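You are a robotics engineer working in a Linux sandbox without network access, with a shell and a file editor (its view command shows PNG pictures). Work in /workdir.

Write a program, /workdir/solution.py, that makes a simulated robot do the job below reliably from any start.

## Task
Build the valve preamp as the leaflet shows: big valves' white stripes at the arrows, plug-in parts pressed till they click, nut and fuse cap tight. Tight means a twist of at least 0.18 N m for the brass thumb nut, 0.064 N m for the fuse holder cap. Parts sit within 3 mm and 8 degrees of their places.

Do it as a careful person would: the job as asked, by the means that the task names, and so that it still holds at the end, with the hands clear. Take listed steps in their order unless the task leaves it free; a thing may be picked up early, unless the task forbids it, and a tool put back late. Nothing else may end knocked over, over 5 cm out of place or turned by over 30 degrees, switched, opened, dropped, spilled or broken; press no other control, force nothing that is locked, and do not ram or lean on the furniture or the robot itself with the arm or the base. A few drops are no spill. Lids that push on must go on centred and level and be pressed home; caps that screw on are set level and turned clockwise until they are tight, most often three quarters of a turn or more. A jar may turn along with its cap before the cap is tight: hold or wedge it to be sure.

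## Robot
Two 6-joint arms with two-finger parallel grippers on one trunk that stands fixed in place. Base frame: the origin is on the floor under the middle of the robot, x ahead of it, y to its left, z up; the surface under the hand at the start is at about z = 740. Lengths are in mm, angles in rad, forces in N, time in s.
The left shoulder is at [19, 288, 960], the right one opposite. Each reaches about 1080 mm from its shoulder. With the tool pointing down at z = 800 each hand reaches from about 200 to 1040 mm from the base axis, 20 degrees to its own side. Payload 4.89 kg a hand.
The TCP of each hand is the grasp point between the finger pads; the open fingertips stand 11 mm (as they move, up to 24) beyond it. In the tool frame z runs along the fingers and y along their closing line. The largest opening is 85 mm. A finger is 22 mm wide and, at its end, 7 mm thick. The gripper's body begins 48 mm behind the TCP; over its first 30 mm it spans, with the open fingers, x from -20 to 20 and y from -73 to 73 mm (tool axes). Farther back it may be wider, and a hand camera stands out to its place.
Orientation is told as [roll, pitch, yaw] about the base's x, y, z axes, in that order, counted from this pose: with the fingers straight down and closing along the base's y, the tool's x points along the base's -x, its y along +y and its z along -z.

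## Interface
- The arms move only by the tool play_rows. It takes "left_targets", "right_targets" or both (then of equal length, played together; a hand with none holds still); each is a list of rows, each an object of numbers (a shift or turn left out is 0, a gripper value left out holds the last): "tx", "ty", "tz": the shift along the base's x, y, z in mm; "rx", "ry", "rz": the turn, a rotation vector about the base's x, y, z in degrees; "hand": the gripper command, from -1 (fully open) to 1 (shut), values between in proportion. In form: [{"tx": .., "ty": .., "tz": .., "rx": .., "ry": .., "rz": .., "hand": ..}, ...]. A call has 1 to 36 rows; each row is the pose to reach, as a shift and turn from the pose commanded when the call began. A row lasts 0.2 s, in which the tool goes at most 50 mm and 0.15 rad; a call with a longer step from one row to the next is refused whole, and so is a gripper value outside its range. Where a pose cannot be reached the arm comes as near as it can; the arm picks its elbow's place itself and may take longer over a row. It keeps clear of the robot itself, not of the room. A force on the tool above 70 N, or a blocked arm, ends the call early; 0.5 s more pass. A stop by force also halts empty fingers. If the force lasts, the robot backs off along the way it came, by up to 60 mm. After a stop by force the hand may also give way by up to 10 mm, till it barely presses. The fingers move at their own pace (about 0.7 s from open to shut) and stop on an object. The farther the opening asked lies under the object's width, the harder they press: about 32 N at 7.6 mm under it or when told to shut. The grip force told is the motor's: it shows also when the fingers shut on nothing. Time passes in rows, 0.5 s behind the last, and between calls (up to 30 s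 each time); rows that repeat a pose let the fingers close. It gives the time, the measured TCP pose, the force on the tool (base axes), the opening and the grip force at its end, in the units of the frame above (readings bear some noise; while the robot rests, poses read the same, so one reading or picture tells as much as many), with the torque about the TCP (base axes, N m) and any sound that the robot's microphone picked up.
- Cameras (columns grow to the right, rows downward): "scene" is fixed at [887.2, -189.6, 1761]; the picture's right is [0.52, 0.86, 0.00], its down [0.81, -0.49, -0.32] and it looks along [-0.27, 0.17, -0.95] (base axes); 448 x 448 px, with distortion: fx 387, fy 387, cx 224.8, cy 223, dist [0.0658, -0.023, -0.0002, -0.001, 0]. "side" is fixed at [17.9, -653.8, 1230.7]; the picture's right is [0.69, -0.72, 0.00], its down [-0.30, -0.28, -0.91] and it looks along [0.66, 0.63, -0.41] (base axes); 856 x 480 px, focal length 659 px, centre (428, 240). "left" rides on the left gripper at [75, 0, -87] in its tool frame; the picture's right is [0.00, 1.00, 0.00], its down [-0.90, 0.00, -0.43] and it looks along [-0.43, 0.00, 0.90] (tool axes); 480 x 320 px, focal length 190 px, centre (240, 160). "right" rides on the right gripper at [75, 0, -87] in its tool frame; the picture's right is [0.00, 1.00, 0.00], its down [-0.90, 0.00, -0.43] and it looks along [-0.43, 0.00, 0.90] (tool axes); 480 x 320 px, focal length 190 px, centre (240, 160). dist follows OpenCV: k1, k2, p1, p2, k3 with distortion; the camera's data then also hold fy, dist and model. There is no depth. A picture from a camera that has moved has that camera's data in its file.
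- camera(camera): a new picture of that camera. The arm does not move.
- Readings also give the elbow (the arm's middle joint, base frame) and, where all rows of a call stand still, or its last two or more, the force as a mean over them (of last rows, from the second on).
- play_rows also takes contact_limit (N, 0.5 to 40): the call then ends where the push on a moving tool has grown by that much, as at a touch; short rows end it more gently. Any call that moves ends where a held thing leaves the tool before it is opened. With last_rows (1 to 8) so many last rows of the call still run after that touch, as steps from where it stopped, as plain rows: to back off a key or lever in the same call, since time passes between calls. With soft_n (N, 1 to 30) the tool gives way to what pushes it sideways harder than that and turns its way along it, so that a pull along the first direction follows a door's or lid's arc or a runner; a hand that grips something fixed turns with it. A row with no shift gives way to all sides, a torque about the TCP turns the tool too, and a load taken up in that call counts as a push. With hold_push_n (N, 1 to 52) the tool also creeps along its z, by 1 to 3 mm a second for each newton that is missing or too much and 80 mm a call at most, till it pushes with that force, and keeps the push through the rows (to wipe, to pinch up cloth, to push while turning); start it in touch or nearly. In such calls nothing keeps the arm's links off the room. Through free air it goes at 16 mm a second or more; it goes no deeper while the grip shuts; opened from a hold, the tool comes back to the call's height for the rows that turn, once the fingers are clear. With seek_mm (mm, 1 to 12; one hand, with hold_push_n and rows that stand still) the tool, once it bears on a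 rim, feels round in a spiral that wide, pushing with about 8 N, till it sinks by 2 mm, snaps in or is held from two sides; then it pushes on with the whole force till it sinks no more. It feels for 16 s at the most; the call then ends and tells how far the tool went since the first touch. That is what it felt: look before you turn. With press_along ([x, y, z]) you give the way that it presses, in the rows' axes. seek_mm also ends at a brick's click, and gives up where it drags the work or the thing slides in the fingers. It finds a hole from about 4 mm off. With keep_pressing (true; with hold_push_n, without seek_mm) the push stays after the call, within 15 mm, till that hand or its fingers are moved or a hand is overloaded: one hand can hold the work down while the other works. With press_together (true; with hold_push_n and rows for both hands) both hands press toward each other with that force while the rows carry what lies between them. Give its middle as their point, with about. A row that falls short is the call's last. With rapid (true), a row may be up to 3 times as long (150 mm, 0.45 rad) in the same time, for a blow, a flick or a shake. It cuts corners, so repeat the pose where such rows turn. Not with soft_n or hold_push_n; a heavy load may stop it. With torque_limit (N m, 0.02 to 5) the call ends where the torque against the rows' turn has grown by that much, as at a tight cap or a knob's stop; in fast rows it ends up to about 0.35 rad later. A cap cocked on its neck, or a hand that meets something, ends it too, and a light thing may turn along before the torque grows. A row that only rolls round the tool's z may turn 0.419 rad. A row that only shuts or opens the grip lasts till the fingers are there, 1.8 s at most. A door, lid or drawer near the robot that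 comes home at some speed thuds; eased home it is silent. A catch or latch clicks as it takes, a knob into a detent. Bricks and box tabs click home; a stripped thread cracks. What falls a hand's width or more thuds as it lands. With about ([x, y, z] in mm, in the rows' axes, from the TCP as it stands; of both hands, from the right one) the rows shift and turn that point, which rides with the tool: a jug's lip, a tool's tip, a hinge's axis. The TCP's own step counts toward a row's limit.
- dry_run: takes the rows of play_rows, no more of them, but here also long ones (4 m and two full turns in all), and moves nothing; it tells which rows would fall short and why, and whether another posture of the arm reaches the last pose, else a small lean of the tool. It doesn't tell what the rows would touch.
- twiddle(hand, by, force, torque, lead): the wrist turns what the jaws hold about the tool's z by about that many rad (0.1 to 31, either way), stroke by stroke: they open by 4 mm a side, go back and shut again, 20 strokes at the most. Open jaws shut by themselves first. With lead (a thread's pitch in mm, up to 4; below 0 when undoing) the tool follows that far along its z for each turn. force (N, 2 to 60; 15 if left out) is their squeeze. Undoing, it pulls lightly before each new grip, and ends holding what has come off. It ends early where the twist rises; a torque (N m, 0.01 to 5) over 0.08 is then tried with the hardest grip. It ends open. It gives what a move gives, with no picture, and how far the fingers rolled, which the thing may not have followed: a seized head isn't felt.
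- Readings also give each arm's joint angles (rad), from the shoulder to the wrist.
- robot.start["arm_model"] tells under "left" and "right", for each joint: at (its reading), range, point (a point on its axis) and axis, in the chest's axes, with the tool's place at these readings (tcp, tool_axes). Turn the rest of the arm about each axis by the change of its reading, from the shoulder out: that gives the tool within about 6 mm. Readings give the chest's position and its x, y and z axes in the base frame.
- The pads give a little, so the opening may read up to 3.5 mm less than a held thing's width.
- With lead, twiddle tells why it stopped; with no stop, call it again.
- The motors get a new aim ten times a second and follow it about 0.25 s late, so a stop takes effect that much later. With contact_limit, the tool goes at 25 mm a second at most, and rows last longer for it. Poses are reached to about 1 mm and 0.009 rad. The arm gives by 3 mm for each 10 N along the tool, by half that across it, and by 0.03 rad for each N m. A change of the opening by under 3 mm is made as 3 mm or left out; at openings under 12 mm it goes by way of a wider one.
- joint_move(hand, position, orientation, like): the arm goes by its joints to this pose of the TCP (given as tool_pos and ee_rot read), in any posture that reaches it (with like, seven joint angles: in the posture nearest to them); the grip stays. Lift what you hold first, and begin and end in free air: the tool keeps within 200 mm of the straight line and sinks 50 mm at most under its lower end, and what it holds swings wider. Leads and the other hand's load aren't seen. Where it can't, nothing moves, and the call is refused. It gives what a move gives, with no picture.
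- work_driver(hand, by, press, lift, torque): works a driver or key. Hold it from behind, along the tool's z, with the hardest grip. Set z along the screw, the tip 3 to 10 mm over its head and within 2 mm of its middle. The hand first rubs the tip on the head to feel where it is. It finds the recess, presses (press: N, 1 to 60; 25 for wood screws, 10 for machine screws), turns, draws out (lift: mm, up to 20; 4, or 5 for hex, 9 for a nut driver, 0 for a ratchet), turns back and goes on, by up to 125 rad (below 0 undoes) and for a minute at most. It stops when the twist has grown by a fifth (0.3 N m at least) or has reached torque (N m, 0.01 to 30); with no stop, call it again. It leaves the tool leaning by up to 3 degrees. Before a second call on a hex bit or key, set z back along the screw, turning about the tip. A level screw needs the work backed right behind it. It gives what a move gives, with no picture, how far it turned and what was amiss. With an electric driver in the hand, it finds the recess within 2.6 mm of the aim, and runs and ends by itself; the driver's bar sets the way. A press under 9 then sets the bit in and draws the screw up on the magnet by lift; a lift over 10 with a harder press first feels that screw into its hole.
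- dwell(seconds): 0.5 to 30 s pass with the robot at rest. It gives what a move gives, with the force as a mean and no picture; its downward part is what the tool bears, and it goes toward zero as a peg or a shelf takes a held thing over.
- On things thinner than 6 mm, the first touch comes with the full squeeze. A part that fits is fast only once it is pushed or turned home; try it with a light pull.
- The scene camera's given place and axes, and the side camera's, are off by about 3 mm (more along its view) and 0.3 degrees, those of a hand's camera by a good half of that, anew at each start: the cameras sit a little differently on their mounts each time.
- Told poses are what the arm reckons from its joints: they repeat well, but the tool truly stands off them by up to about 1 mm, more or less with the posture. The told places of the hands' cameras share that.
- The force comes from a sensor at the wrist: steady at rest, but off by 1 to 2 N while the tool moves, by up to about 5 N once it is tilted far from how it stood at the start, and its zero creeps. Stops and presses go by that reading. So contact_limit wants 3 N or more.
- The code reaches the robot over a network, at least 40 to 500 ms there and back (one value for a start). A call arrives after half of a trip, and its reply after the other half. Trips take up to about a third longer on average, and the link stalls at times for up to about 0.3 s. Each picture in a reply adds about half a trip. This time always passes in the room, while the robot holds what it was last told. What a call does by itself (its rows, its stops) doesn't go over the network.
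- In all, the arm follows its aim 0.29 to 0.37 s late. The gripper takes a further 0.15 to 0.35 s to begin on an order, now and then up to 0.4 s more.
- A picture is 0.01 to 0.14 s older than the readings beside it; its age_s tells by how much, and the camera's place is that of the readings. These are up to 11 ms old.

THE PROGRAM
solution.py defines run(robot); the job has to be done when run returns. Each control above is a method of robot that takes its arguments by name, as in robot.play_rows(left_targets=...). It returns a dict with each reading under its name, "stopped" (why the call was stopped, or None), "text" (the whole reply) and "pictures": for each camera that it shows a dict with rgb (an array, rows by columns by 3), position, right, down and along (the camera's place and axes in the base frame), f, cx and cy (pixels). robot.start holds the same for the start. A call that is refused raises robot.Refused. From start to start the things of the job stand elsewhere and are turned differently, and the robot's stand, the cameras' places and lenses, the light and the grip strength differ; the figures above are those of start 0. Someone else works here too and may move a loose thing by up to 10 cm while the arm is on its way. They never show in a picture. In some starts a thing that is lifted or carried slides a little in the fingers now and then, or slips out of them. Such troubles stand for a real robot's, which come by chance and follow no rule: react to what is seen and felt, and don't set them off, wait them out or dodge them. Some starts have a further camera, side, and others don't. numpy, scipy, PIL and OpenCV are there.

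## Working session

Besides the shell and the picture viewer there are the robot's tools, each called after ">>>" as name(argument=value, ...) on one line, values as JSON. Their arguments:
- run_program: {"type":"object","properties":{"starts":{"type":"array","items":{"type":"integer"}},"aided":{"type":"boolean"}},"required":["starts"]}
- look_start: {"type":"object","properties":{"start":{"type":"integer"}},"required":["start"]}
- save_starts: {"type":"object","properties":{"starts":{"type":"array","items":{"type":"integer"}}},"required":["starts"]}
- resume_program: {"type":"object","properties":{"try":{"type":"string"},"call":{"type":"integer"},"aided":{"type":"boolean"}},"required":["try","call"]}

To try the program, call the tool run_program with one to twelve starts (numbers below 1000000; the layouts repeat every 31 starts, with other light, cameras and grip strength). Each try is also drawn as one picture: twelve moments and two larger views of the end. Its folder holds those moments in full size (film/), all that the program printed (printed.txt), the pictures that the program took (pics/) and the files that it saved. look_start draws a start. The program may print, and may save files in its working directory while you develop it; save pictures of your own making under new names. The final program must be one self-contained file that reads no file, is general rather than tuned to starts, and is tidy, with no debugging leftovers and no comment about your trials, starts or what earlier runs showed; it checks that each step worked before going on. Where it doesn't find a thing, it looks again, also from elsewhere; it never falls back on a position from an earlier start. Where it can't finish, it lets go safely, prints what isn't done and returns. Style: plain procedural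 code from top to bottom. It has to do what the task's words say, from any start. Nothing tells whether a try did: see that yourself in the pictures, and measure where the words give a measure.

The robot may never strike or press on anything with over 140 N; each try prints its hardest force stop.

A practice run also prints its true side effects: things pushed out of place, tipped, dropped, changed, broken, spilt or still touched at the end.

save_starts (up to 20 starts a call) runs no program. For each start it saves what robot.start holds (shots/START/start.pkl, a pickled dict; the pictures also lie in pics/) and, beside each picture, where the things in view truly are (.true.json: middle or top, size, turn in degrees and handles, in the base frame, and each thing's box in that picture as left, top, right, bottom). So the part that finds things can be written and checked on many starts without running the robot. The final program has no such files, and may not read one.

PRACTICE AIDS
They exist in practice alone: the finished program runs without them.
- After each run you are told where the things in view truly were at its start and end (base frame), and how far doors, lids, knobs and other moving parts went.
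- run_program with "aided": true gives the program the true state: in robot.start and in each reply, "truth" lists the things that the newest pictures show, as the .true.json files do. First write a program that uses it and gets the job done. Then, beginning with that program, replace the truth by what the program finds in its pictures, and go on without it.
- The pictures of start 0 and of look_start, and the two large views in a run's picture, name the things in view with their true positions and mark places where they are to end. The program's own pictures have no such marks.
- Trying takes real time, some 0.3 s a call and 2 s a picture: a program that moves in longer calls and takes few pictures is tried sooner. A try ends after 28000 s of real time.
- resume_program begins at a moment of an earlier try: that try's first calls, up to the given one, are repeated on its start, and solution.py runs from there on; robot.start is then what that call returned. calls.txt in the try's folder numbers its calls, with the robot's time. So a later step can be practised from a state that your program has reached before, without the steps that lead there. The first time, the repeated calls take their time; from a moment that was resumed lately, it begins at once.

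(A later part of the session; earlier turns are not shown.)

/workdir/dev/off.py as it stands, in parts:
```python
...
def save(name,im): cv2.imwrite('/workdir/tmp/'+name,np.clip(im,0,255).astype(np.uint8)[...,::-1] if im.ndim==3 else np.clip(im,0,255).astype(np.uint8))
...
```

```bash
cd /workdir && cat src/80_fitting.py src/90_job.py; cat dev/hook.py dev/wrap.py dev/resume.py build.py
```

```text
# ---------------------------------------------------------------- putting a part in its place

PLUG_IN = ("rectifier", "output", "capacitor", "small", "knob", "shield")
TALL = ("fuse", "rectifier", "output", "capacitor", "small", "shield")
TIGHT = dict(nut=0.3, cap=0.09)
# How far short of its seat a part may be let go, where that is more than usual.
LEEWAY = dict(pad=12, transformer=12, disc=12, fuse=12, rectifier=6, output=6)


def relocate_chassis(view):
    """Fit the chassis to a picture taken over it, leaving out what the parts cover; if it has gone, find it anew."""
    view = dict(view, free=view["free"].copy())
    for part in seated_parts() + [held_part(hand) for hand in cell.held]:
        paint(view["free"], view, rings_of(part, 2), 0)
    pose, found = fit_edges(lambda x: [(view, *edges_at(CHASSIS_EDGES, x))], cell.chassis,
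                            (2, 2, 0.05, 0.01), (3, 2, 1.5, 1, 0.7))
    if found < 0.25:
        calibrate(OTHER[view["hand"]], (950, 1000))
        raise Trouble("the chassis has moved")
    cell.chassis = pose


def pose_over(hand, site, height, yaw):
    """The tool's pose that holds its part upright with the foot this high over a site, turned to this yaw."""
    part = cell.held[hand]
    rot = frame(UP, heading(yaw)) @ frame(part.axis, (1, 0, 0) if part.stripe is None else part.stripe).T
    return placed(cell.chassis, [*SITES[site], height]) - rot @ along_part(part, 0), rot


def choose_yaw(hand, site):
    """The yaw at which to seat the held part: a big valve's stripe has to face the arrow, any other wants room."""
    part, cloud = cell.held[hand], obstacles()
    if part.stripe is None:
        yaws, costs = cell.chassis[3] + np.arange(24) * np.pi / 12, np.zeros(24)
    else:
        yaws, costs = cell.chassis[3] - np.pi / 2 + np.array([0, 0.13, -0.13]), np.array([0, 20, 20])
    poses = [pose_over(hand, site, SEATING[part.kind][0] + 6, yaw) for yaw in yaws]
    blocks = gripper_blocks(part.width + 12)
    merits = [min(room_for(*pose, blocks, cloud), 12) - 0.3 * abs(inverse(hand, *pose)[0][5]) for pose in poses] - costs
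    for i in np.argsort(-merits):
        if arm_fits(hand, *poses[i], cloud):
            return yaws[i]
    raise Trouble(f"the place of the {part.kind} is out of reach")


def foot_height(hand):
    return along_part(held_part(hand), 0)[2] - DECK_Z


def lower(hand, height):
    """Lower the held part until its foot is at this height or bears on something."""
    if foot_height(hand) > height:
        feel_towards(hand, tool_pose(hand)[0] + UP * (height - foot_height(hand)), 4)


def push(hand, force, rows, **options):
    if not cell.clicked:
        play({hand: [as_row()] * rows}, hold_push_n=force, press_along=[0, 0, -1], **options)


def bring_to_site(hand, site):
    """Hold the part a little over the rim of its site, as judged from a picture of the chassis."""
    kind = cell.held[hand].kind
    park(OTHER[hand])
    yaw = choose_yaw(hand, site)
    travel(hand, *pose_over(hand, site, SEATING[kind][1] + 30, yaw))
    relocate_chassis(look(hand))
    align(hand, *pose_over(hand, site, SEATING[kind][1] + 10, yaw))


def leave_or_lift(hand, site, home):
    """Let go of a part that is in its site; lift one that is not, for another attempt."""
    part = cell.held[hand]
    if not home:
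        shift_by(hand, UP * (SEATING[part.kind][1] + 30 - foot_height(hand)), 10)
        raise Trouble(f"the {part.kind} did not go home")
    cell.seated.append((part.kind, site))
    let_go(hand, part.width + 12, 25 + LENGTH[part.kind] - part.middle[2])


def seat(hand, site):
    """Lower the held part into its site, feeling for the way in where it bears on the rim, and leave it there."""
    kind = cell.held[hand].kind
    goal = dict(nut=48, cap=15).get(kind, SEATING[kind][0])
    bring_to_site(hand, site)
    lower(hand, goal - 1)
    # A big valve that stays up is most likely standing on its key, so it is looked at again before any feeling about.
    for count in range(2 if cell.again or kind not in KEYED else 0):
        if foot_height(hand) > goal + 4.5 or (kind in TIGHT and count == 0):
            push(hand, 9, 5, seek_mm=4)
            lower(hand, goal - 1)
    if kind in PLUG_IN and kind not in KEYED and foot_height(hand) < goal + 6:
        push(hand, 24, 9)
    leave_or_lift(hand, site, cell.clicked or foot_height(hand) < goal + LEEWAY.get(kind, 4.5))


def press_home(hand, kind, site):
    """Grip a part that stands loose in its socket and press till it clicks; first turn a big valve to the arrow."""
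    part, front = seated_part(kind, site), heading(cell.chassis[3] - np.pi / 2)
    view = look_from(hand, [part.middle + 125 * front], front, 880)[0]
    check_seated(hand, kind, site, view)
    stripe = stripe_in_front(refine(part, [view], [1, 1, 1], 0.005), view, front) if kind in KEYED else None
    grips = top_grips(changed(part, middle=part.middle + UP), [0])
    grips = [grip for grip in grips if abs(inverse(hand, grip.position, grip.rot)[0][5]) < 2.4]
    for grip in grips:
        grip.cost += 0.2 * norm(turn_between(tool_pose(hand)[1], grip.rot))
    grip = rate_grips(grips, obstacles(part))[0]
    travel(hand, *backed_off(grip.position, grip.rot, 50), grip.opening)
    align(hand, *backed_off(grip.position, grip.rot, 35))
    close_on(hand, part, grip)
    cell.seated.remove((kind, site))
    if kind in KEYED:
        cell.held[hand].stripe = stripe @ tool_pose(hand)[1]
        move({hand: pose_over(hand, site, foot_height(hand), cell.chassis[3] - np.pi / 2)}, pace=0.3)
    push(hand, 24, 9)
    push(hand, 29, 9)
    leave_or_lift(hand, site, cell.clicked)


def roll(hand, angle, step, **options):
    """Turn the tool clockwise about its own axis."""
    count, axis = int(np.ceil(abs(angle) / step)), tool_pose(hand)[1][:, 2]
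    return play({hand: [as_row(rotation=axis * angle * (i + 1) / count) for i in range(count)]}, **options)


def take_upright(hand, kind, site, height):
    """Take hold of a nut or a cap on its thread, with the wrist wound back for a long stroke."""
    width, depths, _ = GRIPS[kind]
    position = placed(cell.chassis, [*SITES[site], height + LENGTH[kind] - depths[0] + fingertip(width)])
    joints = inverse(hand, position, TOOL_DOWN)[0]
    rot = frame(-UP, forward(hand, np.r_[joints[:5], 2.7 * OUTWARD[hand]])[1][:, 0])
    travel(hand, position + 45 * UP, rot, width + 12)
    relocate_chassis(look(hand))
    position[:2] = placed(cell.chassis, [*SITES[site], 0])[:2]
    align(hand, position + 20 * UP, rot)
    feel_towards(hand, position, 5)
    set_grip(hand, 0)


def twist(hand, kind, angle):
    """Screw on by this angle at the most, and tell whether the part has taken the twist that makes it tight."""
    cell.reading = cell.robot.twiddle(hand=hand, by=angle, force=15, torque=TIGHT[kind], lead=1.0)
    return "rose to the torque" in (cell.reading["stopped"] or "")


def tighten_nut(hand):
    """Run the nut down in long strokes and, when it binds, twist it tight."""
    position, rot = tool_pose(hand)
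    for _ in range(16):
        position[:2] = tool_pose(hand)[0][:2]
        if roll(hand, 5.2, 0.4, hold_push_n=3, torque_limit=0.12) and twist(hand, "nut", 3):
            return True
        set_grip(hand, GRIPS["nut"][0] + 11)
        move({hand: (position, rot)})
        align(hand, position, rot)
        set_grip(hand, 0)
    return False


def tighten(hand, kind, site):
    """Screw the nut or the cap tight, if the fingers find it on its thread."""
    park(OTHER[hand])
    take_upright(hand, kind, site, dict(nut=41, cap=14)[kind])
    there = abs(opening_of(hand) - GRIPS[kind][0]) < 3
    tight = there and (tighten_nut(hand) if kind == "nut" else any(twist(hand, "cap", 14) for _ in range(3)))
    set_grip(hand, GRIPS[kind][0] + 14)
    shift_by(hand, 50 * UP)
    if not there:
        count_as_loose(kind, site)
    if not tight:
        raise Trouble(f"the {kind} did not come tight")


def sits_in_place(part, views):
    fit = refine(part, views, [1.5, 1.5, 1.5], 0.01)
    return fit.found > 0.2 and same_place(fit, part, 3)


def count_as_loose(kind, site):
    cell.seated.remove((kind, site))
    cell.loose.append(seated_part(kind, site))


def check_seated(hand, kind, site, view):
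    """See that a part sits in its place, in this picture or else in closer ones."""
    part = seated_part(kind, site)
    if not sits_in_place(part, [view]) and not sits_in_place(part, look_around(hand, part)):
        count_as_loose(kind, site)
        raise Trouble(f"the {kind} did not stay in its place")


def install(kind, site):
    """Bring a part to its site and fasten it there, going on from where an earlier attempt was broken off."""
    if (kind, site) not in cell.seated and not cell.held:
        part = choose(kind)
        if same_place(part, seated_part(kind, site), 3):
            forget(part)
            cell.seated.append((kind, site))
        else:
            pick_up(part)
    hand = next(iter(cell.held), hand_for(seated_part(kind, site).middle))
    if cell.held:
        while held_by(hand) != "top":
            show(hand)
            hand = hand_over(hand)
        if kind in TALL or cell.again:
            show(hand)
        seat(hand, site)
    if kind in TIGHT:
        tighten(hand, kind, site)
    if kind in PLUG_IN and not cell.clicked:
        press_home(hand, kind, site)
    check_seated(hand, kind, site, look(hand))


# ---------------------------------------------------------------- the job

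STEPS = [("pad", "bolt"), ("transformer", "bolt"), ("disc", "bolt"), ("nut", "bolt"), ("fuse", "fuse"), ("cap", "fuse"),
         ("rectifier", "rect"), ("output", "out1"), ("output", "out2"), ("capacitor", "filter1"),
         ("capacitor", "filter2"), ("small", "input1"), ("small", "input2"), ("knob", "gain"), ("shield", "input1"),
         ("shield", "input2")]


def take_stock():
    """Find the bench, the leaflet and all the parts."""
    find_bench()
    park("right")
    views = survey_views(915)
    fit_mat(views)
    measure_grey(views)
    find_table(views)
    find_leaflet(views)
    for view in views:
        weigh_colours(view)
    update_parts(views)


def draw_back():
    """Open the empty hands a little and take them out of the way, and lift the one that holds a part."""
    if len(cell.held) == 2:
        giver = next(iter(cell.held))
        let_go(giver, opening_of(giver) + 14, 110)
    for hand in sorted(HANDS, key=lambda hand: hand in cell.held):
        if hand in cell.held:
            shift_by(hand, UP * max(960 - tool_pose(hand)[0][2], 1))
        else:
            if cell.reading[hand + "_gripper_force"] > 3:
                set_grip(hand, opening_of(hand) + 12)
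            if norm(tool_pose("left")[0] - tool_pose("right")[0]) < 200:
                shift_by(hand, -100 * tool_pose(hand)[1][:, 2])
            park(hand)


def clear_away():
    draw_back()
    empty_hands()
    draw_back()


def persist(attempts, work, *arguments):
    """Try a piece of work until it is done, every third time from empty hands. Tell whether it got done."""
    for attempt in range(attempts):
        cell.again = attempt > 0
        try:
            if cell.again:
                draw_back()
            if cell.again and attempt % 3 == 0:
                empty_hands()
            work(*arguments)
            return True
        except (Trouble, cell.robot.Refused, LookupError, ValueError) as trouble:
            print(trouble)
    return False


def run(robot):
    cell.robot, cell.reading, cell.arms = robot, robot.start, robot.start["arm_model"]
    cell.dice = np.random.default_rng(1)
    cell.mount, cell.grey = {hand: np.zeros(6) for hand in HANDS}, {}
    cell.loose, cell.seated, cell.held = [], [], {}
    cell.lost, cell.failed, cell.clicked = [], [], False
    undone = list(STEPS)
    if persist(2, take_stock):
        persist(4, secure_parts)
        while undone and persist(8, install, *undone[0]):
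            undone.pop(0)
    persist(3, clear_away)
    if undone:
        print("not done: " + ", ".join(f"{kind} at {site}" for kind, site in undone))
    else:
        print("the preamp is built")


import pickle as _pk, os as _os, time as _time, traceback as _tb
def log(*a):
    with open('log.txt','a') as f: print(*a,file=f)
class Spy:
    def __init__(s,robot): s.r=robot; s.start=robot.start; s.Refused=robot.Refused; s.n=0; s.truth={}; s.t0=_time.time(); s.pics=0; s.save=True
    def __getattr__(s,name):
        def call(**kw):
            import sys
            who=[f.name for f in _tb.extract_stack()[:-1] if f.name not in('play','<module>','<lambda>','<listcomp>','<dictcomp>')][-3:]
            r=getattr(s.r,name)(**kw); s.n+=1
            if r.get('truth') is not None: s.last_truth=r['truth']
            if name=='camera':
                if s.save: _pk.dump(dict(pictures=r['pictures'],truth=r.get('truth'),read={k:v for k,v in cell.reading.items() if k not in('pictures','truth')},mount=dict(cell.mount),who=who),open('v%04d.pkl'%s.n,'wb'))
                log(s.n,'camera',kw['camera'],'/'.join(who)); return r
            extra=[l for l in r['text'].split('\n') if not l.startswith(('left_','right_','t:','chest','left joints','right joints','taken','stops so','stopped in'))]
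            opts={k:v for k,v in kw.items() if not k.endswith('_targets') and k!='rapid'}
            log(s.n,name if name!='play_rows' else '','/'.join(who),opts or '','t',r.get('t'),'real',round(_time.time()-s.t0),('STOP '+r['stopped'].split(';')[0]) if r.get('stopped') else '',extra or '')
            if 't' in r:
                for h in HANDS:
                    if h+'_targets' in kw or kw.get('hand')==h: log('     ',h[0],r[h+'_tool_pos'],r[h+'_ee_rot'],'F',r[h+'_wrist_force'],'T',r[h+'_torque'],'w',r[h+'_gripper_width'],r[h+'_gripper_force'])
            return r
        return call


# ---- dev wrappers: log estimates against the truth, snapshot state for resume
np.set_printoptions(precision=1,suppress=True,linewidth=200)
NAMES={'rubber transformer pad':'pad','ring transformer':'transformer','steel clamp disc':'disc','brass thumb nut':'nut','cartridge fuse':'fuse','fuse holder cap':'cap','rectifier valve':'rectifier','output valve':'output','filter capacitor':'capacitor','small input valve':'small','valve shield':'shield','large gain knob':'knob'}
def _truth(part):
    T=[t for t in getattr(cell.robot,'last_truth',None) or [] if NAMES.get(t['name'])==part.kind]
    return min(T,key=lambda t:norm(t['centre']-part.middle),default=None)
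def _cmp(part,rot=None):
    t=_truth(part); s='est %s tilt %.1f'%(part.middle,np.degrees(np.arccos(np.clip(part.axis[2],-1,1))))
    if t:
        e=part.middle-t['centre']; s+=' true %s tilt %s yaw %s err %s'%(t['centre'],t['tilt'],t['yaw'],e)
        if rot is not None: s+=' errtool %s'%(e@rot)
    return s
def _state(tag):
    for h,p in cell.held.items():
        q=held_part(h); s=''
        if p.stripe is not None:
            d=tool_pose(h)[1]@p.stripe; s=' estyaw %.1f chassis %.1f'%(np.degrees(wrap(np.arctan2(d[1],d[0])+np.pi/2)),np.degrees(wrap(cell.chassis[3])))
        log('#',tag,h,p.kind,'intool',p.middle,(p.axis*57.3),'foot %.1f'%foot_height(h),_cmp(q,tool_pose(h)[1])+s)
def _wrap(name,before=None,after=None):
    f=globals()[name]
    def g(*a,**k):
        if before: before(*a,**k)
        try: r=f(*a,**k)
        except Trouble as e:
            if not hasattr(e,'told'): log('#! TROUBLE in',name,e); e.told=True
            raise
        if after: after(r,*a,**k)
        return r
    globals()[name]=g
def _snap(kind,site):
    log('#### install',kind,site,'call',cell.robot.n,'t',cell.reading.get('t'))
    _pk.dump({k:v for k,v in vars(cell).items() if k not in('robot','reading')},open('cell%04d.pkl'%cell.robot.n,'wb'))
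_wrap('install',_snap,lambda r,kind,site:log('# done',kind,site,_cmp(seated_part(kind,site))))
for _n in 'close_on take show hand_over bring_to_site lower push leave_or_lift'.split(): _wrap(_n,None,lambda r,*a,_n=_n,**k:_state(_n+' '+str(cell.clicked if _n in('lower','push') else '')))
_wrap('plan_grip',None,lambda g,part,pl:log('# grip',part.kind,g.hand,'room %.1f gap %s lean %.0f'%(g.room,g.gap,np.degrees(np.arccos(-g.rot[2,2]))),'score %.2f ev %.2f'%(part.score,part.evidence),_cmp(part)))
_wrap('refit_held',None,lambda r,*a:log('# refit found %.2f'%r.found))
_fe=fit_edges
def fit_edges(*a,**k):
    r=_fe(*a,**k); cell.last_found=r[1]; return r
_wrap('relocate_chassis',None,lambda r,*a:log('# chassis %.2f'%cell.last_found,cell.chassis[:3],'%.2f'%np.degrees(cell.chassis[3])))
_wrap('sits_in_place',None,lambda r,*a:log('# sits',r))
_wrap('stripe_in_front',None,lambda r,p,v,f:log('# stripe_error %.1f'%np.degrees(np.arctan2(np.cross(f,r)[2],f@r))))
_wrap('put_down',None,lambda r,*a:log('# put_down',_cmp(r)))
_wrap('right_way_round',None,lambda r,p,v:v[0].get('foreign') and log('# way round %.2f -> %.2f flipped'%(p.evidence,r.evidence),r.axis@p.axis<0))
_wrap('update_parts',None,lambda r,*a:log('# loose',len(cell.loose),'missed',[p.kind for p in cell.loose if p.missed]))
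_wrap('take_stock',None,lambda r:_pk.dump(dict(chassis=cell.chassis,mat=cell.mat,mount=cell.mount,table=cell.table),open('bench.pkl','wb')))
_ts=take_stock
def take_stock():
    import fcntl
    while True:
        for i in range(7):
            f=open('/workdir/tmp/slot%d'%i,'w')
            try: fcntl.flock(f,fcntl.LOCK_EX|fcntl.LOCK_NB)
            except OSError: f.close(); continue
            try: return _ts()
            finally: f.close()
        __import__('select').select([],[],[],3)
_run=run
def run(robot):
    _pk.dump(robot.start,open('start.pkl','wb'))
    try: _run(Spy(robot))
    except BaseException:
        log('#! CRASH',_tb.format_exc()); print(_tb.format_exc()[-400:])
    log('#### end t',cell.reading.get('t'))


# ---- dev: resume from a saved state
def run(robot):
    d,n=open('/workdir/tmp/resume.txt').read().split()[:2]
    st=_pk.load(open('/workdir/runs/%s/start.pkl'%d,'rb')); _pk.dump(st,open('start.pkl','wb'))
    vars(cell).update(_pk.load(open('/workdir/runs/%s/cell%04d.pkl'%(d,int(n)),'rb')))
    cell.robot=Spy(robot); cell.robot.n=int(n); cell.reading=robot.start
    stop=int(open('/workdir/tmp/resume.txt').read().split()[2])
    last=[l for l in open('/workdir/runs/%s/log.txt'%d) if l.startswith('#### install') and ' call %s '%n in l][0].split()[2:4]
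    undone=STEPS[STEPS.index(tuple(last)):][:stop]
    try:
        while undone and persist(8, install, *undone[0]): undone.pop(0)
        draw_back()
    except BaseException:
        log('#! CRASH',_tb.format_exc()); print(_tb.format_exc()[-400:])
    log('#### end t',cell.reading.get('t')); print(undone)
import glob,sys
src=''.join(open(f).read() for f in sorted(glob.glob('/workdir/src/*.py')))
open('/workdir/dev/sol.py','w').write(src)
if len(sys.argv)>1:
    open('/workdir/solution.py','w').write(src+''.join(open(f).read() for f in sys.argv[1:] if f!='final'))
```

```bash
cd /workdir && python3 build.py && cd dev && cat detall.sh && (timeout 500 python3 fake.py 62 2>&1 | tail -8)
```

```text
export OMP_NUM_THREADS=1 OPENBLAS_NUM_THREADS=1
L=($(ls -d ../runs/01[0-9]*/bench.pkl | sed 's/.*start\([0-9]*\).*/\1/' | sort -nu)); n=$((${#L[@]}/2))
python3 det.py ${L[@]:0:$n} > ../tmp/a.txt 2>&1 &  sleep 2; python3 det.py ${L[@]:$n} > ../tmp/b.txt 2>&1; wait; cat ../tmp/a.txt ../tmp/b.txt
t62 sim 1086 real 48
   pad[seat/lower/feel_towards] hits left| -3 at [704.6  91.  815. ]
   disc[seat/lower/feel_towards] hits left| -1 at [704.6  91.  848.2]
```

```bash
cd /workdir && grep -a '^####\|^#!' runs/018_start162/log.txt | tail -14; grep -a '^####\|^#!' runs/018_start174/log.txt | tail -14
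```

```text
#! TROUBLE in install the knob has moved
#### install knob gain call 784 t 1266.0
#! TROUBLE in close_on the knob was not gripped
#### install knob gain call 826 t 1331.5
#! TROUBLE in close_on the knob was not gripped
#### install knob gain call 862 t 1399.3
#! TROUBLE in close_on the knob was not gripped
#### install knob gain call 884 t 1434.1
#! TROUBLE in close_on the knob was not gripped
#### install knob gain call 913 t 1479.4
#! TROUBLE in close_on the knob was not gripped
#### install knob gain call 947 t 1537.0
#! TROUBLE in close_on the knob was not gripped
#### end t 1591.4
#! TROUBLE in leave_or_lift the shield did not go home
#### install shield input2 call 863 t 1512.9
#! TROUBLE in leave_or_lift the shield did not go home
#### install shield input2 call 898 t 1585.7
#! TROUBLE in leave_or_lift the shield did not go home
#### install shield input2 call 938 t 1678.5
#! TROUBLE in leave_or_lift the shield did not go home
#### install shield input2 call 964 t 1739.1
#! TROUBLE in leave_or_lift the shield did not go home
#### install shield input2 call 997 t 1819.4
#! TROUBLE in leave_or_lift the shield did not go home
#### install shield input2 call 1039 t 1911.1
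#! TROUBLE in leave_or_lift the shield did not go home
#### end t 1997.4
```

```bash
cd /workdir; echo "018_start162 773 3" > tmp/resume.txt; python3 build.py dev/hook.py dev/wrap.py dev/resume.py; ls runs | tail -20; grep -a '^####' runs/018_start162/log.txt | tail -10; (cd dev && nohup bash detall.sh > ../tmp/detall.out 2>&1 &)
```

```text
016_start143
016_start147
016_start151
016_start152
016_start153
016_start154
016_start96
017_start126
018_start156
018_start157
018_start158
018_start159
018_start162
018_start163
018_start165
018_start168
018_start173
018_start174
018_start178
018_start180
#### install small input2 call 714 t 1156.3
#### install knob gain call 754 t 1217.3
#### install knob gain call 773 t 1250.1
#### install knob gain call 784 t 1266.0
#### install knob gain call 826 t 1331.5
#### install knob gain call 862 t 1399.3
#### install knob gain call 884 t 1434.1
#### install knob gain call 913 t 1479.4
#### install knob gain call 947 t 1537.0
#### end t 1591.4
```

>>> resume_program(try="018_start162", call=773, aided=true)

```text
start 162: the program ran to its end; ended at 1526 s after 174 calls; force stops 0; side effects: none; picture: runs/019_start162/film.png
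truly, at the start (base frame, mm): preamp chassis middle [567.0, 35.0, 800.0], turned -91.0 degrees; rubber transformer pad middle [646.0, 253.0, 763.0], turned -91.0 degrees; ring transformer middle [373.0, 80.0, 764.0], turned 1.0 degrees; steel clamp disc middle [648.0, 353.0, 764.0], turned -91.0 degrees; cartridge fuse middle [429.0, 127.0, 765.0], turned -91.0 degrees; brass thumb nut middle [487.0, 313.0, 755.0], turned 85.0 degrees; rectifier valve middle [743.0, -286.0, 760.0], turned 141.0 degrees; output valve middle [633.0, -182.0, 795.0], turned -121.0 degrees; output valve middle [734.0, -365.0, 755.0], turned 35.0 degrees; small input valve middle [526.0, -198.0, 777.0], turned -69.0 degrees; valve shield middle [448.0, -153.0, 780.0], turned -55.0 degrees; small input valve middle [588.0, -255.0, 777.0], turned 168.0 degrees; valve shield middle [403.0, -78.0, 780.0], turned -40.0 degrees; filter capacitor middle [436.0, 396.0, 771.0], turned -109.0 degrees; filter capacitor middle [425.0, 328.0, 771.0], turned 92.0 degrees; fuse holder cap middle [339.0, 23.0, 751.0], turned -91.0 degrees
truly, at the end (base frame, mm): preamp chassis middle [567.0, 35.0, 800.0], turned -91.0 degrees; rubber transformer pad middle [612.0, 134.0, 799.0], turned -126.0 degrees; ring transformer middle [611.0, 135.0, 816.0], turned -30.0 degrees; steel clamp disc middle [611.0, 134.0, 834.0], turned -137.0 degrees; cartridge fuse middle [529.0, 155.0, 813.0], turned -124.0 degrees; brass thumb nut middle [612.0, 134.0, 843.0], turned 13.0 degrees; rectifier valve middle [612.0, 54.0, 850.0], turned -90.0 degrees; output valve middle [611.0, -74.0, 843.0], turned -90.0 degrees; output valve middle [611.0, -11.0, 843.0], turned -91.0 degrees; small input valve middle [531.0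, -42.0, 827.0], turned -13.0 degrees; valve shield middle [531.0, -42.0, 828.0], turned 1.0 degrees; small input valve middle [532.0, 7.0, 827.0], turned -17.0 degrees; valve shield middle [532.0, 7.0, 828.0], turned 28.0 degrees; filter capacitor middle [532.0, 56.0, 819.0], turned 146.0 degrees; filter capacitor middle [533.0, 103.0, 819.0], turned 41.0 degrees; fuse holder cap middle [529.0, 155.0, 821.0], turned -25.0 degrees
the knob has moved
the knob slipped out of the fingers
the knob has moved
[]
```

```bash
cd /workdir && grep -a '^#' runs/019_start162/log.txt | cut -c1-230 | head -70; cat tmp/detall.out
```

```text
#### install knob gain call 773 t 1250.1
# loose 3 missed []
#! TROUBLE in install the knob has moved
#### install knob gain call 784 t 1265.5
# loose 3 missed []
# grip knob right room 7.0 gap 7 lean 0 score 2.40 ev 0.19 est [745.2 -45.3 749.3] tilt 180.0
# close_on  right knob intool [ 0.4 -0.  20.5] [-0.2  0.  57.3] foot -38.5 est [745.2 -45.  749.3] tilt 180.0
#! TROUBLE in take the knob slipped out of the fingers
#### install knob gain call 799 t 1293.6
# loose 3 missed []
#! TROUBLE in install the knob has moved
#### install knob gain call 807 t 1306.3
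# loose 3 missed []
# grip knob right room 4.8 gap 7 lean 13 score 1.98 ev 0.09 est [719.3 -14.6 754.4] tilt 86.2
# close_on  right knob intool [-13.1   0.   19.6] [-57.3  -0.   -0. ] foot -43.2 est [719.3 -14.7 754.4] tilt 86.3
# take  right knob intool [-13.1   0.   19.6] [-57.3  -0.   -0. ] foot 16.7 est [719.8 -14.6 814.3] tilt 86.3
# refit found 0.66
# way round 0.09 -> 0.93 flipped False
# show  right knob intool [-14.    0.2  21.8] [-57.3  -0.1   1.9] foot 189.6 est [459.7  46.2 991. ] tilt 61.3
# close_on  right knob intool [-14.    0.2  21.8] [-57.3  -0.1   1.9] foot 182.7 est [470.6  37.4 986.2] tilt 45.2
# close_on  left knob intool [ 0.4 -0.  26.8] [ -0.   -0.  -57.3] foot 182.7 est [470.6  37.5 986.2] tilt 45.2
# hand_over  left knob intool [ 0.4 -0.  26.8] [ -0.   -0.  -57.3] foot 182.6 est [470.7  37.4 986.1] tilt 45.2
# refit found 0.75
# show  left knob intool [-0.6 -0.2 26.1] [ -0.3   0.4 -57.3] foot 182.4 est [469.8  38.5 986. ] tilt 44.8
# chassis 0.78 [566.8  34.9 797. ] -90.83
# bring_to_site  left knob intool [-0.6 -0.2 26.1] [ -0.3   0.4 -57.3] foot 23.7 est [524.7 -88.7 829.9] tilt 0.3
# lower False left knob intool [-0.6 -0.2 26.1] [ -0.3   0.4 -57.3] foot 5.7 est [524.8 -88.8 811.9] tilt 0.3
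# push True left knob intool [-0.6 -0.2 26.1] [ -0.3   0.4 -57.3] foot 4.5 est [525.  -88.9 810.7] tilt 0.2
# sits True
# done knob gain est [525.  -88.5 810.2] tilt 0.0
#### install shield input1 call 868 t 1393.9
# loose 2 missed []
# grip shield right room 7.0 gap 7 lean 0 score 2.28 ev 1.26 est [403.2 -76.6 780. ] tilt 0.2 true [403.0, -78.0, 780.0] tilt 0 yaw -40.0 err [0.2 1.4 0. ]
# close_on  right shield intool [ 0.2 -0.  35. ] [  0.1  -0.  -57.3] foot -48.0 est [403.3 -76.5 780. ] tilt 0.2 true [404.0, -77.0, 780.0] tilt 1 yaw -40.0 err [-0.7  0.5  0. ] errtool [0.8 0.3 0. ]
# take  right shield intool [ 0.2 -0.  35. ] [  0.1  -0.  -57.3] foot 11.5 est [402.5 -76.9 839.5] tilt 0.2 true [403.0, -77.0, 840.0] tilt 1 yaw -40.0 err [-0.5  0.1 -0.5] errtool [ 0.5 -0.1  0.5]
# refit found 0.73
# show  right shield intool [-0.2 -0.  34.8] [ -0.6   0.5 -57.3] foot 169.7 est [470.   37.8 988.4] tilt 45.6 true [470.0, 37.0, 989.0] tilt 46 yaw -166.0 err [ 0.   0.8 -0.6] errtool [ 0.1 -0.1  1. ]
# chassis 0.68 [565.4  35.5 797. ] -90.94
# bring_to_site  right shield intool [-0.2 -0.  34.8] [ -0.6   0.5 -57.3] foot 67.8 est [530.    8.4 895.8] tilt 0.1 true [530.0, 8.0, 896.0] tilt 0 yaw 19.0 err [ 0.   0.4 -0.2] errtool [-0.2  0.3  0.2]
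# lower False right shield intool [-0.2 -0.  34.8] [ -0.6   0.5 -57.3] foot 8.1 est [530.1   7.9 836.1] tilt 0.1 true [530.0, 8.0, 837.0] tilt 1 yaw 20.0 err [ 0.1 -0.1 -0.9] errtool [ 0.  -0.2  0.9]
# push False right shield intool [-0.2 -0.  34.8] [ -0.6   0.5 -57.3] foot 1.0 est [531.8   7.9 829. ] tilt 0.7 true [532.0, 8.0, 830.0] tilt 1 yaw 21.0 err [-0.2 -0.1 -1. ] errtool [0.3 0.  1. ]
# lower False right shield intool [-0.2 -0.  34.8] [ -0.6   0.5 -57.3] foot 1.0 est [531.8   7.9 829. ] tilt 0.7 true [532.0, 8.0, 830.0] tilt 1 yaw 21.0 err [-0.2 -0.1 -1. ] errtool [0.3 0.  1. ]
# push True right shield intool [-0.2 -0.  34.8] [ -0.6   0.5 -57.3] foot -3.5 est [532.8   8.1 824.5] tilt 0.9 true [532.0, 7.0, 828.0] tilt 1 yaw 28.0 err [ 0.8  1.1 -3.5] errtool [-1.3  0.3  3.6]
# sits True
# done shield input1 est [529.9   8.1 828. ] tilt 0.0 true [532.0, 7.0, 828.0] tilt 0 yaw 28.0 err [-2.1  1.1 -0. ]
#### install shield input2 call 907 t 1459.6
# loose 1 missed []
# grip shield right room 7.0 gap 7 lean 0 score 2.12 ev 1.21 est [ 447.9 -152.5  780. ] tilt 0.1 true [448.0, -153.0, 780.0] tilt 0 yaw -55.0 err [-0.1  0.5  0. ]
# close_on  right shield intool [ 0.1 -0.  34.9] [ -0.1   0.  -57.3] foot -48.0 est [ 447.9 -152.5  780. ] tilt 0.1 true [448.0, -153.0, 780.0] tilt 0 yaw -56.0 err [-0.1  0.5  0. ] errtool [ 0.2  0.5 -0. ]
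# take  right shield intool [ 0.1 -0.  34.9] [ -0.1   0.  -57.3] foot 11.5 est [ 447.9 -152.   839.5] tilt 0.3 true [448.0, -152.0, 840.0] tilt 1 yaw -56.0 err [-0.1 -0.  -0.5] errtool [ 0.1 -0.   0.5]
# refit found 0.76
# show  right shield intool [-0.5  0.  35. ] [ -0.3   0.2 -57.3] foot 177.6 est [469.8  37.7 996.4] tilt 45.3 true [470.0, 37.0, 997.0] tilt 45 yaw -177.0 err [-0.2  0.7 -0.6] errtool [-0.1 -0.2  1. ]
# chassis 0.66 [565.6  36.1 797. ] -91.05
# bring_to_site  right shield intool [-0.5  0.  35. ] [ -0.3   0.2 -57.3] foot 68.0 est [529.3 -40.1 896. ] tilt 0.1 true [529.0, -40.0, 896.0] tilt 0 yaw 3.0 err [ 0.3 -0.1 -0. ] errtool [-0.1 -0.3  0. ]
# lower False right shield intool [-0.5  0.  35. ] [ -0.3   0.2 -57.3] foot 8.1 est [529.5 -40.9 836.1] tilt 0.3 true [530.0, -41.0, 837.0] tilt 1 yaw 3.0 err [-0.5  0.1 -0.9] errtool [0.3 0.4 0.9]
# push False right shield intool [-0.5  0.  35. ] [ -0.3   0.2 -57.3] foot 0.9 est [530.4 -41.2 828.9] tilt 1.3 true [530.0, -42.0, 830.0] tilt 1 yaw 2.0 err [ 0.4  0.8 -1.1] errtool [-0.9  0.3  1.1]
# lower False right shield intool [-0.5  0.  35. ] [ -0.3   0.2 -57.3] foot 0.9 est [530.5 -41.3 828.9] tilt 1.2 true [530.0, -42.0, 830.0] tilt 1 yaw 2.0 err [ 0.5  0.7 -1.1] errtool [-0.8  0.2  1.1]
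# push True right shield intool [-0.5  0.  35. ] [ -0.3   0.2 -57.3] foot -3.2 est [531.8 -41.2 824.8] tilt 1.2 true [531.0, -42.0, 828.0] tilt 1 yaw 1.0 err [ 0.8  0.8 -3.2] errtool [-1.1  0.1  3.2]
# sits True
# done shield input2 est [529.2 -40.3 828. ] tilt 0.0 true [531.0, -42.0, 828.0] tilt 0 yaw 1.0 err [-1.8  1.7 -0. ]
#### end t 1525.8
62 16 
63 16 
64 16  close small 1.25/1.00
65 16 
66 16 
67 16 
68 16 
69 16 
70 16 
71 16 
72 16 
75 16 
77 16 
80 16  close knob 1.11/0.54
81 16  close output 1.39/1.15
85 16 
100 16 
101 16 
104 16  close small 1.12/0.00
107 16 
109 16 
111 16 
112 16  close output 1.50/1.18
116 16 
117 16 
93 16  close knob 1.03/0.00
96 16 
98 16 
125 16 
126 16  close small 1.08/0.64
96 16 
128 16 
133 16 
134 16 
136 16 
137 16 
139 16 
141 16 
144 16 
145 16  close output 1.11/0.00
146 16 
149 16 
150 16  close rectifier 1.67/1.33
130 16 
133 16 
137 16 
143 16  close output 1.32/1.14
147 16 
151 16 
152 16 
153 16  close output 1.37/1.22
154 16 
156 16  BAD rectifier(6mm t77 c1.55 f0.33)
157 16  close small 1.25/0.96
158 16 
159 16 
162 16 
163 16 
165 16 
168 16 
173 16 
174 16  close output 1.37/1.19
178 16 
180 16 
```

View /workdir/runs/019_start162/film.png

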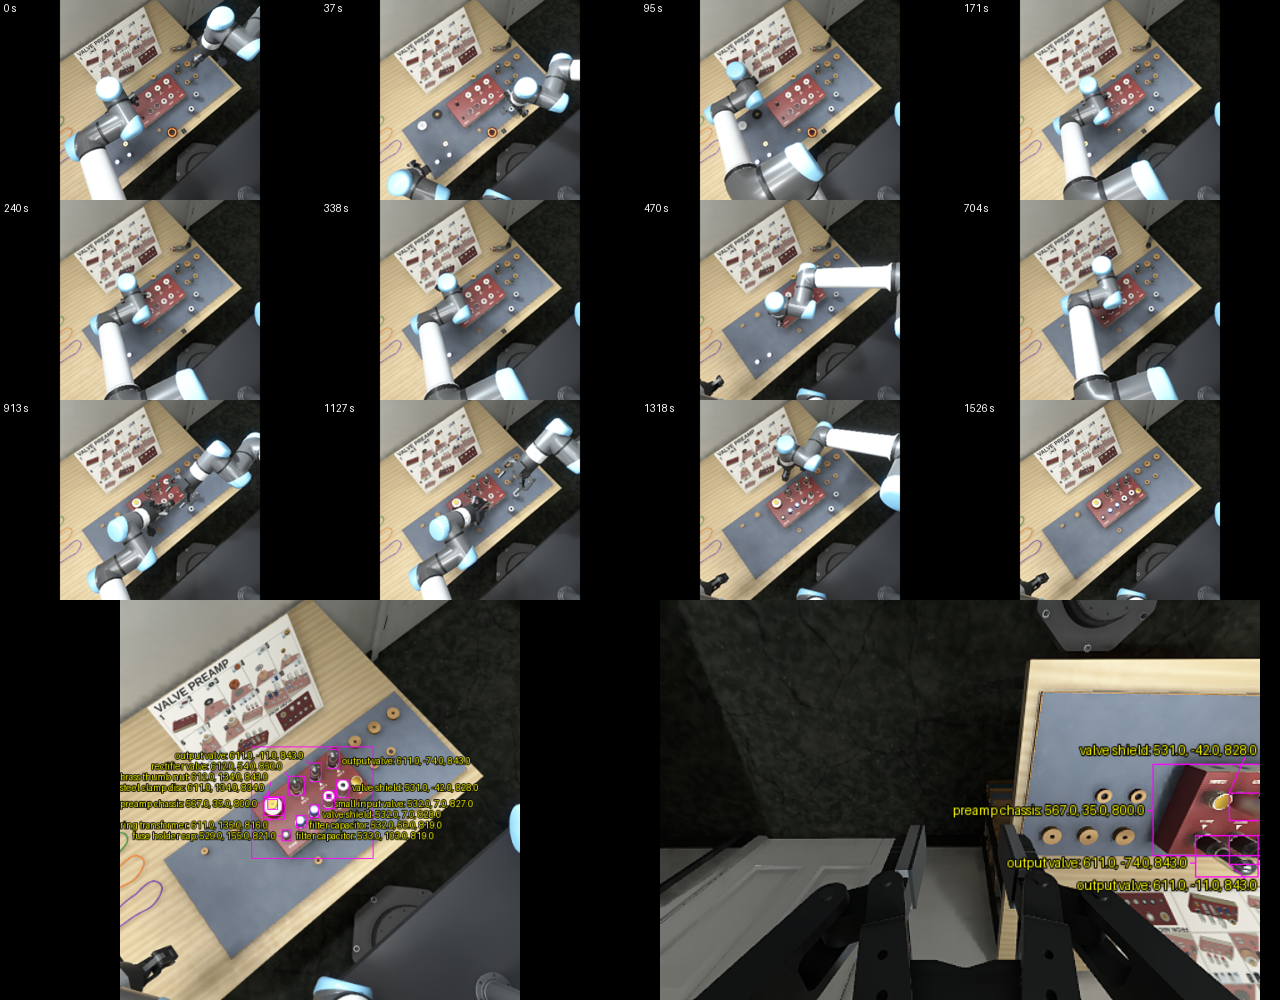

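```bash
cd /workdir; echo "018_start174 898 3" > tmp/resume.txt; python3 build.py dev/hook.py dev/wrap.py dev/resume.py
```

```text
(no output)
```

>>> resume_program(try="018_start174", call=898, aided=true)

```text
start 174: the program ran to its end; ended at 1720 s after 82 calls; force stops 0; side effects: none; picture: runs/020_start174/film.png
truly, at the start (base frame, mm): preamp chassis middle [616.0, 6.0, 800.0], turned 91.0 degrees; rubber transformer pad middle [640.0, 210.0, 763.0], turned -90.0 degrees; ring transformer middle [411.0, 373.0, 764.0], turned 117.0 degrees; steel clamp disc middle [640.0, 310.0, 764.0], turned -90.0 degrees; cartridge fuse middle [425.0, 80.0, 765.0], turned -90.0 degrees; brass thumb nut middle [502.0, 323.0, 755.0], turned -27.0 degrees; rectifier valve middle [635.0, -300.0, 802.0], turned -50.0 degrees; output valve middle [547.0, -167.0, 764.0], turned 103.0 degrees; output valve middle [574.0, -382.0, 764.0], turned -166.0 degrees; small input valve middle [465.0, -219.0, 777.0], turned 104.0 degrees; valve shield middle [396.0, -217.0, 780.0], turned -25.0 degrees; small input valve middle [485.0, -356.0, 759.0], turned -26.0 degrees; valve shield middle [430.0, -255.0, 764.0], turned -21.0 degrees; filter capacitor middle [451.0, 170.0, 771.0], turned 79.0 degrees; filter capacitor middle [371.0, 52.0, 771.0], turned 18.0 degrees; fuse holder cap middle [400.0, -28.0, 761.0], turned 135.0 degrees
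truly, at the end (base frame, mm): preamp chassis middle [616.0, 6.0, 800.0], turned 91.0 degrees; rubber transformer pad middle [574.0, -94.0, 799.0], turned -149.0 degrees; ring transformer middle [573.0, -94.0, 816.0], turned 45.0 degrees; steel clamp disc middle [574.0, -95.0, 834.0], turned -149.0 degrees; cartridge fuse middle [657.0, -114.0, 813.0], turned -135.0 degrees; brass thumb nut middle [574.0, -95.0, 843.0], turned -135.0 degrees; rectifier valve middle [571.0, -15.0, 850.0], turned 91.0 degrees; output valve middle [570.0, 113.0, 843.0], turned 90.0 degrees; output valve middle [571.0, 50.0, 843.0], turned 91.0 degrees; small input valve middle [651.0, 83.0, 827.0], turned 165.0 degrees; valve shield middle [651.0, 34.0, 828.0], turned 37.0 degrees; small input valve middle [651.0, 34.0, 827.0], turned 166.0 degrees; valve shield middle [651.0, 83.0, 828.0], turned 135.0 degrees; filter capacitor middle [652.0, -62.0, 819.0], turned 34.0 degrees; filter capacitor middle [651.0, -15.0, 819.0], turned -55.0 degrees; fuse holder cap middle [657.0, -114.0, 821.0], turned 160.0 degrees
[]
```

```bash
cd /workdir && grep -a '^#' runs/020_start174/log.txt | cut -c1-230 | head -70
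```

```text
#### install shield input2 call 898 t 1585.7
# loose 1 missed []
# grip shield left room 7.0 gap 7 lean 1 score 1.38 ev 0.69 est [571.6 218.9 780. ] tilt 179.4 true [572.0, 219.0, 780.0] tilt 180 yaw 105.0 err [-0.4 -0.1  0. ]
# close_on  left shield intool [ 0.5  0.  35.3] [ 0.   0.  57.3] foot 14.0 est [571.7 218.6 780. ] tilt 179.1 true [572.0, 219.0, 780.0] tilt 180 yaw 105.0 err [-0.3 -0.4  0. ] errtool [ 0.4 -0.3 -0. ]
# take  left shield intool [ 0.5  0.  35.3] [ 0.   0.  57.3] foot 74.0 est [571.5 218.7 840. ] tilt 179.1 true [572.0, 219.0, 840.0] tilt 180 yaw 105.0 err [-0.5 -0.3  0. ] errtool [ 0.5 -0.2 -0. ]
# refit found 0.66
# show  left shield intool [ 0.2  0.1 35.3] [-0.4  0.1 57.3] foot 227.0 est [ 470.1  -11.6 1001.9] tilt 135.5 true [471.0, -12.0, 1002.0] tilt 135 yaw -145.0 err [-0.9  0.4 -0.1] errtool [-0.9  0.3 -0.2]
# close_on  left shield intool [ 0.2  0.1 35.3] [-0.4  0.1 57.3] foot 227.0 est [ 470.3  -11.5 1002.1] tilt 134.8 true [470.0, -11.0, 1002.0] tilt 135 yaw 91.0 err [ 0.3 -0.5  0.1] errtool [-0.3 -0.5  0.3]
# close_on  right shield intool [ 6.3  0.  15. ] [57.3  0.   0.2] foot 227.0 est [ 470.6  -11.5 1002.1] tilt 134.8 true [470.0, -11.0, 1002.0] tilt 135 yaw 91.0 err [ 0.6 -0.5  0.1] errtool [ 0.3 -0.6 -0.5]
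# hand_over  right shield intool [ 6.3  0.  15. ] [57.3  0.   0.2] foot 226.9 est [ 470.5  -11.4 1002. ] tilt 134.8 true [470.0, -11.0, 1002.0] tilt 135 yaw 91.0 err [ 0.5 -0.4  0. ] errtool [ 0.3 -0.5 -0.3]
# refit found 0.81
# way round 0.69 -> 1.36 flipped False
# show  right shield intool [ 6.7  0.2 16.2] [57.3  0.1 -0.2] foot 191.6 est [ 474.5   -6.9 1004.2] tilt 59.7 true [474.0, -7.0, 1005.0] tilt 60 yaw 89.0 err [ 0.5  0.1 -0.8] errtool [-0.   0.7  0.7]
# close_on  right shield intool [ 6.7  0.2 16.2] [57.3  0.1 -0.2] foot 183.0 est [ 470.1  -11.4 1001.8] tilt 45.1 true [470.0, -12.0, 1003.0] tilt 45 yaw 89.0 err [ 0.1  0.6 -1.2] errtool [-0.4  0.1  1.2]
# close_on  left shield intool [-0.1  0.  35.4] [  0.2   0.  -57.3] foot 182.9 est [ 469.5  -11.2 1001.7] tilt 45.1 true [470.0, -12.0, 1003.0] tilt 45 yaw 89.0 err [-0.5  0.8 -1.3] errtool [ 1.4 -0.5  0.4]
# hand_over  left shield intool [-0.1  0.  35.4] [  0.2   0.  -57.3] foot 182.8 est [ 469.8  -11.4 1001.6] tilt 45.1 true [470.0, -12.0, 1003.0] tilt 45 yaw 89.0 err [-0.2  0.6 -1.4] errtool [ 1.3 -0.2  0.6]
# refit found 0.61
# show  left shield intool [-1.6 -0.2 35.2] [  0.5   0.1 -57.3] foot 181.8 est [ 469.1  -11.  1000.9] tilt 44.5 true [469.0, -11.0, 1001.0] tilt 45 yaw -36.0 err [ 0.1 -0.  -0.1] errtool [ 0.1 -0.1  0.1]
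# chassis 0.77 [615.6   4.5 796.9] 90.67
# bring_to_site  left shield intool [-1.6 -0.2 35.2] [  0.5   0.1 -57.3] foot 67.5 est [649.6  82.  895.5] tilt 0.1 true [650.0, 82.0, 895.0] tilt 0 yaw 135.0 err [-0.4  0.   0.5] errtool [ 0.3 -0.2 -0.5]
# lower False left shield intool [-1.6 -0.2 35.2] [  0.5   0.1 -57.3] foot 2.1 est [650.   82.1 830.1] tilt 0.2 true [650.0, 82.0, 830.0] tilt 0 yaw 135.0 err [0.  0.1 0.1] errtool [ 0.   0.1 -0.1]
# push True left shield intool [-1.6 -0.2 35.2] [  0.5   0.1 -57.3] foot -3.5 est [651.   81.6 824.4] tilt 0.8 true [651.0, 83.0, 828.0] tilt 0 yaw 135.0 err [ 0.  -1.4 -3.6] errtool [-1.  -1.   3.6]
# sits True
# done shield input2 est [649.7  81.9 827.9] tilt 0.0 true [651.0, 83.0, 828.0] tilt 0 yaw 135.0 err [-1.3 -1.1 -0.1]
#### end t 1720.2
```

```bash
cd /workdir; ls pics tmp | head -150 | tr '\n' ' '; ls runs | head -30 | tr '\n' ' '
```

```text
pics:  tmp: a.png a.txt a0.txt a1.txt b.png b.txt det0.txt detall.out e1.py ends.pkl ends_cap.png ends_capacitor.png ends_knob.png ends_shield.png ends_small.png ends_t.pkl f1.txt f2.txt fake_before.txt ortho.pkl pal.pkl pal2.pkl resume.txt s1.png s2.png side0.png side1.png side2.png side3.png slot0 slot1 slot2 slot3 slot4 slot5 slot6 src_015 src_017 stripes.pkl tidy1.py z.png z2.png 003_start0 004_start0 005_start0 005_start19 005_start3 005_start5 006_start0 007_start0 008_start0 008_start23 008_start3 008_start31 009_start23 009_start54 009_start6 009_start9 010_start62 010_start63 010_start64 010_start65 011_start66 011_start67 011_start68 011_start69 011_start70 011_start71 011_start72 011_start75 011_start77 011_start80 
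```

```bash
cd /workdir && ls runs/003_start0 runs/004_start0 | head -60 | tr '\n' ' '; ls runs/003_start0/pics runs/004_start0/pics | tr '\n' ' '
```

```text
runs/003_start0: calls.txt film film.png pics printed.txt solution.py  runs/004_start0: c0.pkl c0.png c1.pkl c1.png c2.pkl c2.png calls.txt film film.png l0.pkl l0.png l1.pkl l1.png l2.pkl l2.png l3.pkl l3.png l4.pkl l4.png l5.pkl l5.png l6.pkl l6.png pics printed.txt solution.py runs/003_start0/pics: 000_left.json 000_left.png 000_right.json 000_right.png 000_scene.json 000_scene.png 000_side.json 000_side.png 005_right.json 005_right.png  runs/004_start0/pics: 000_left.json 000_left.png 000_right.json 000_right.png 000_scene.json 000_scene.png 000_side.json 000_side.png 005_right.json 005_right.png 007_right.json 007_right.png 010_right.json 010_right.png 012_right.json 012_right.png 014_right.json 014_right.png 016_right.json 016_right.png 019_right.json 019_right.png 022_right.json 022_right.png 025_right.json 025_right.png 027_right.json 027_right.png 
```

```bash
cd /workdir && python3 -c "
from PIL import Image
ims=[Image.open(f'runs/004_start0/l{i}.png').convert('RGB') for i in range(7)]
print([i.size for i in ims])
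W,H=ims[0].size
s=Image.new('RGB',(W*3,H*3))
for k,i in enumerate(ims): s.paste(i,((k%3)*W,(k//3)*H))
s.thumbnail((1600,1600)); s.save('tmp/a.png')"
```

```text
[(480, 320), (480, 320), (480, 320), (480, 320), (480, 320), (480, 320), (480, 320)]
```

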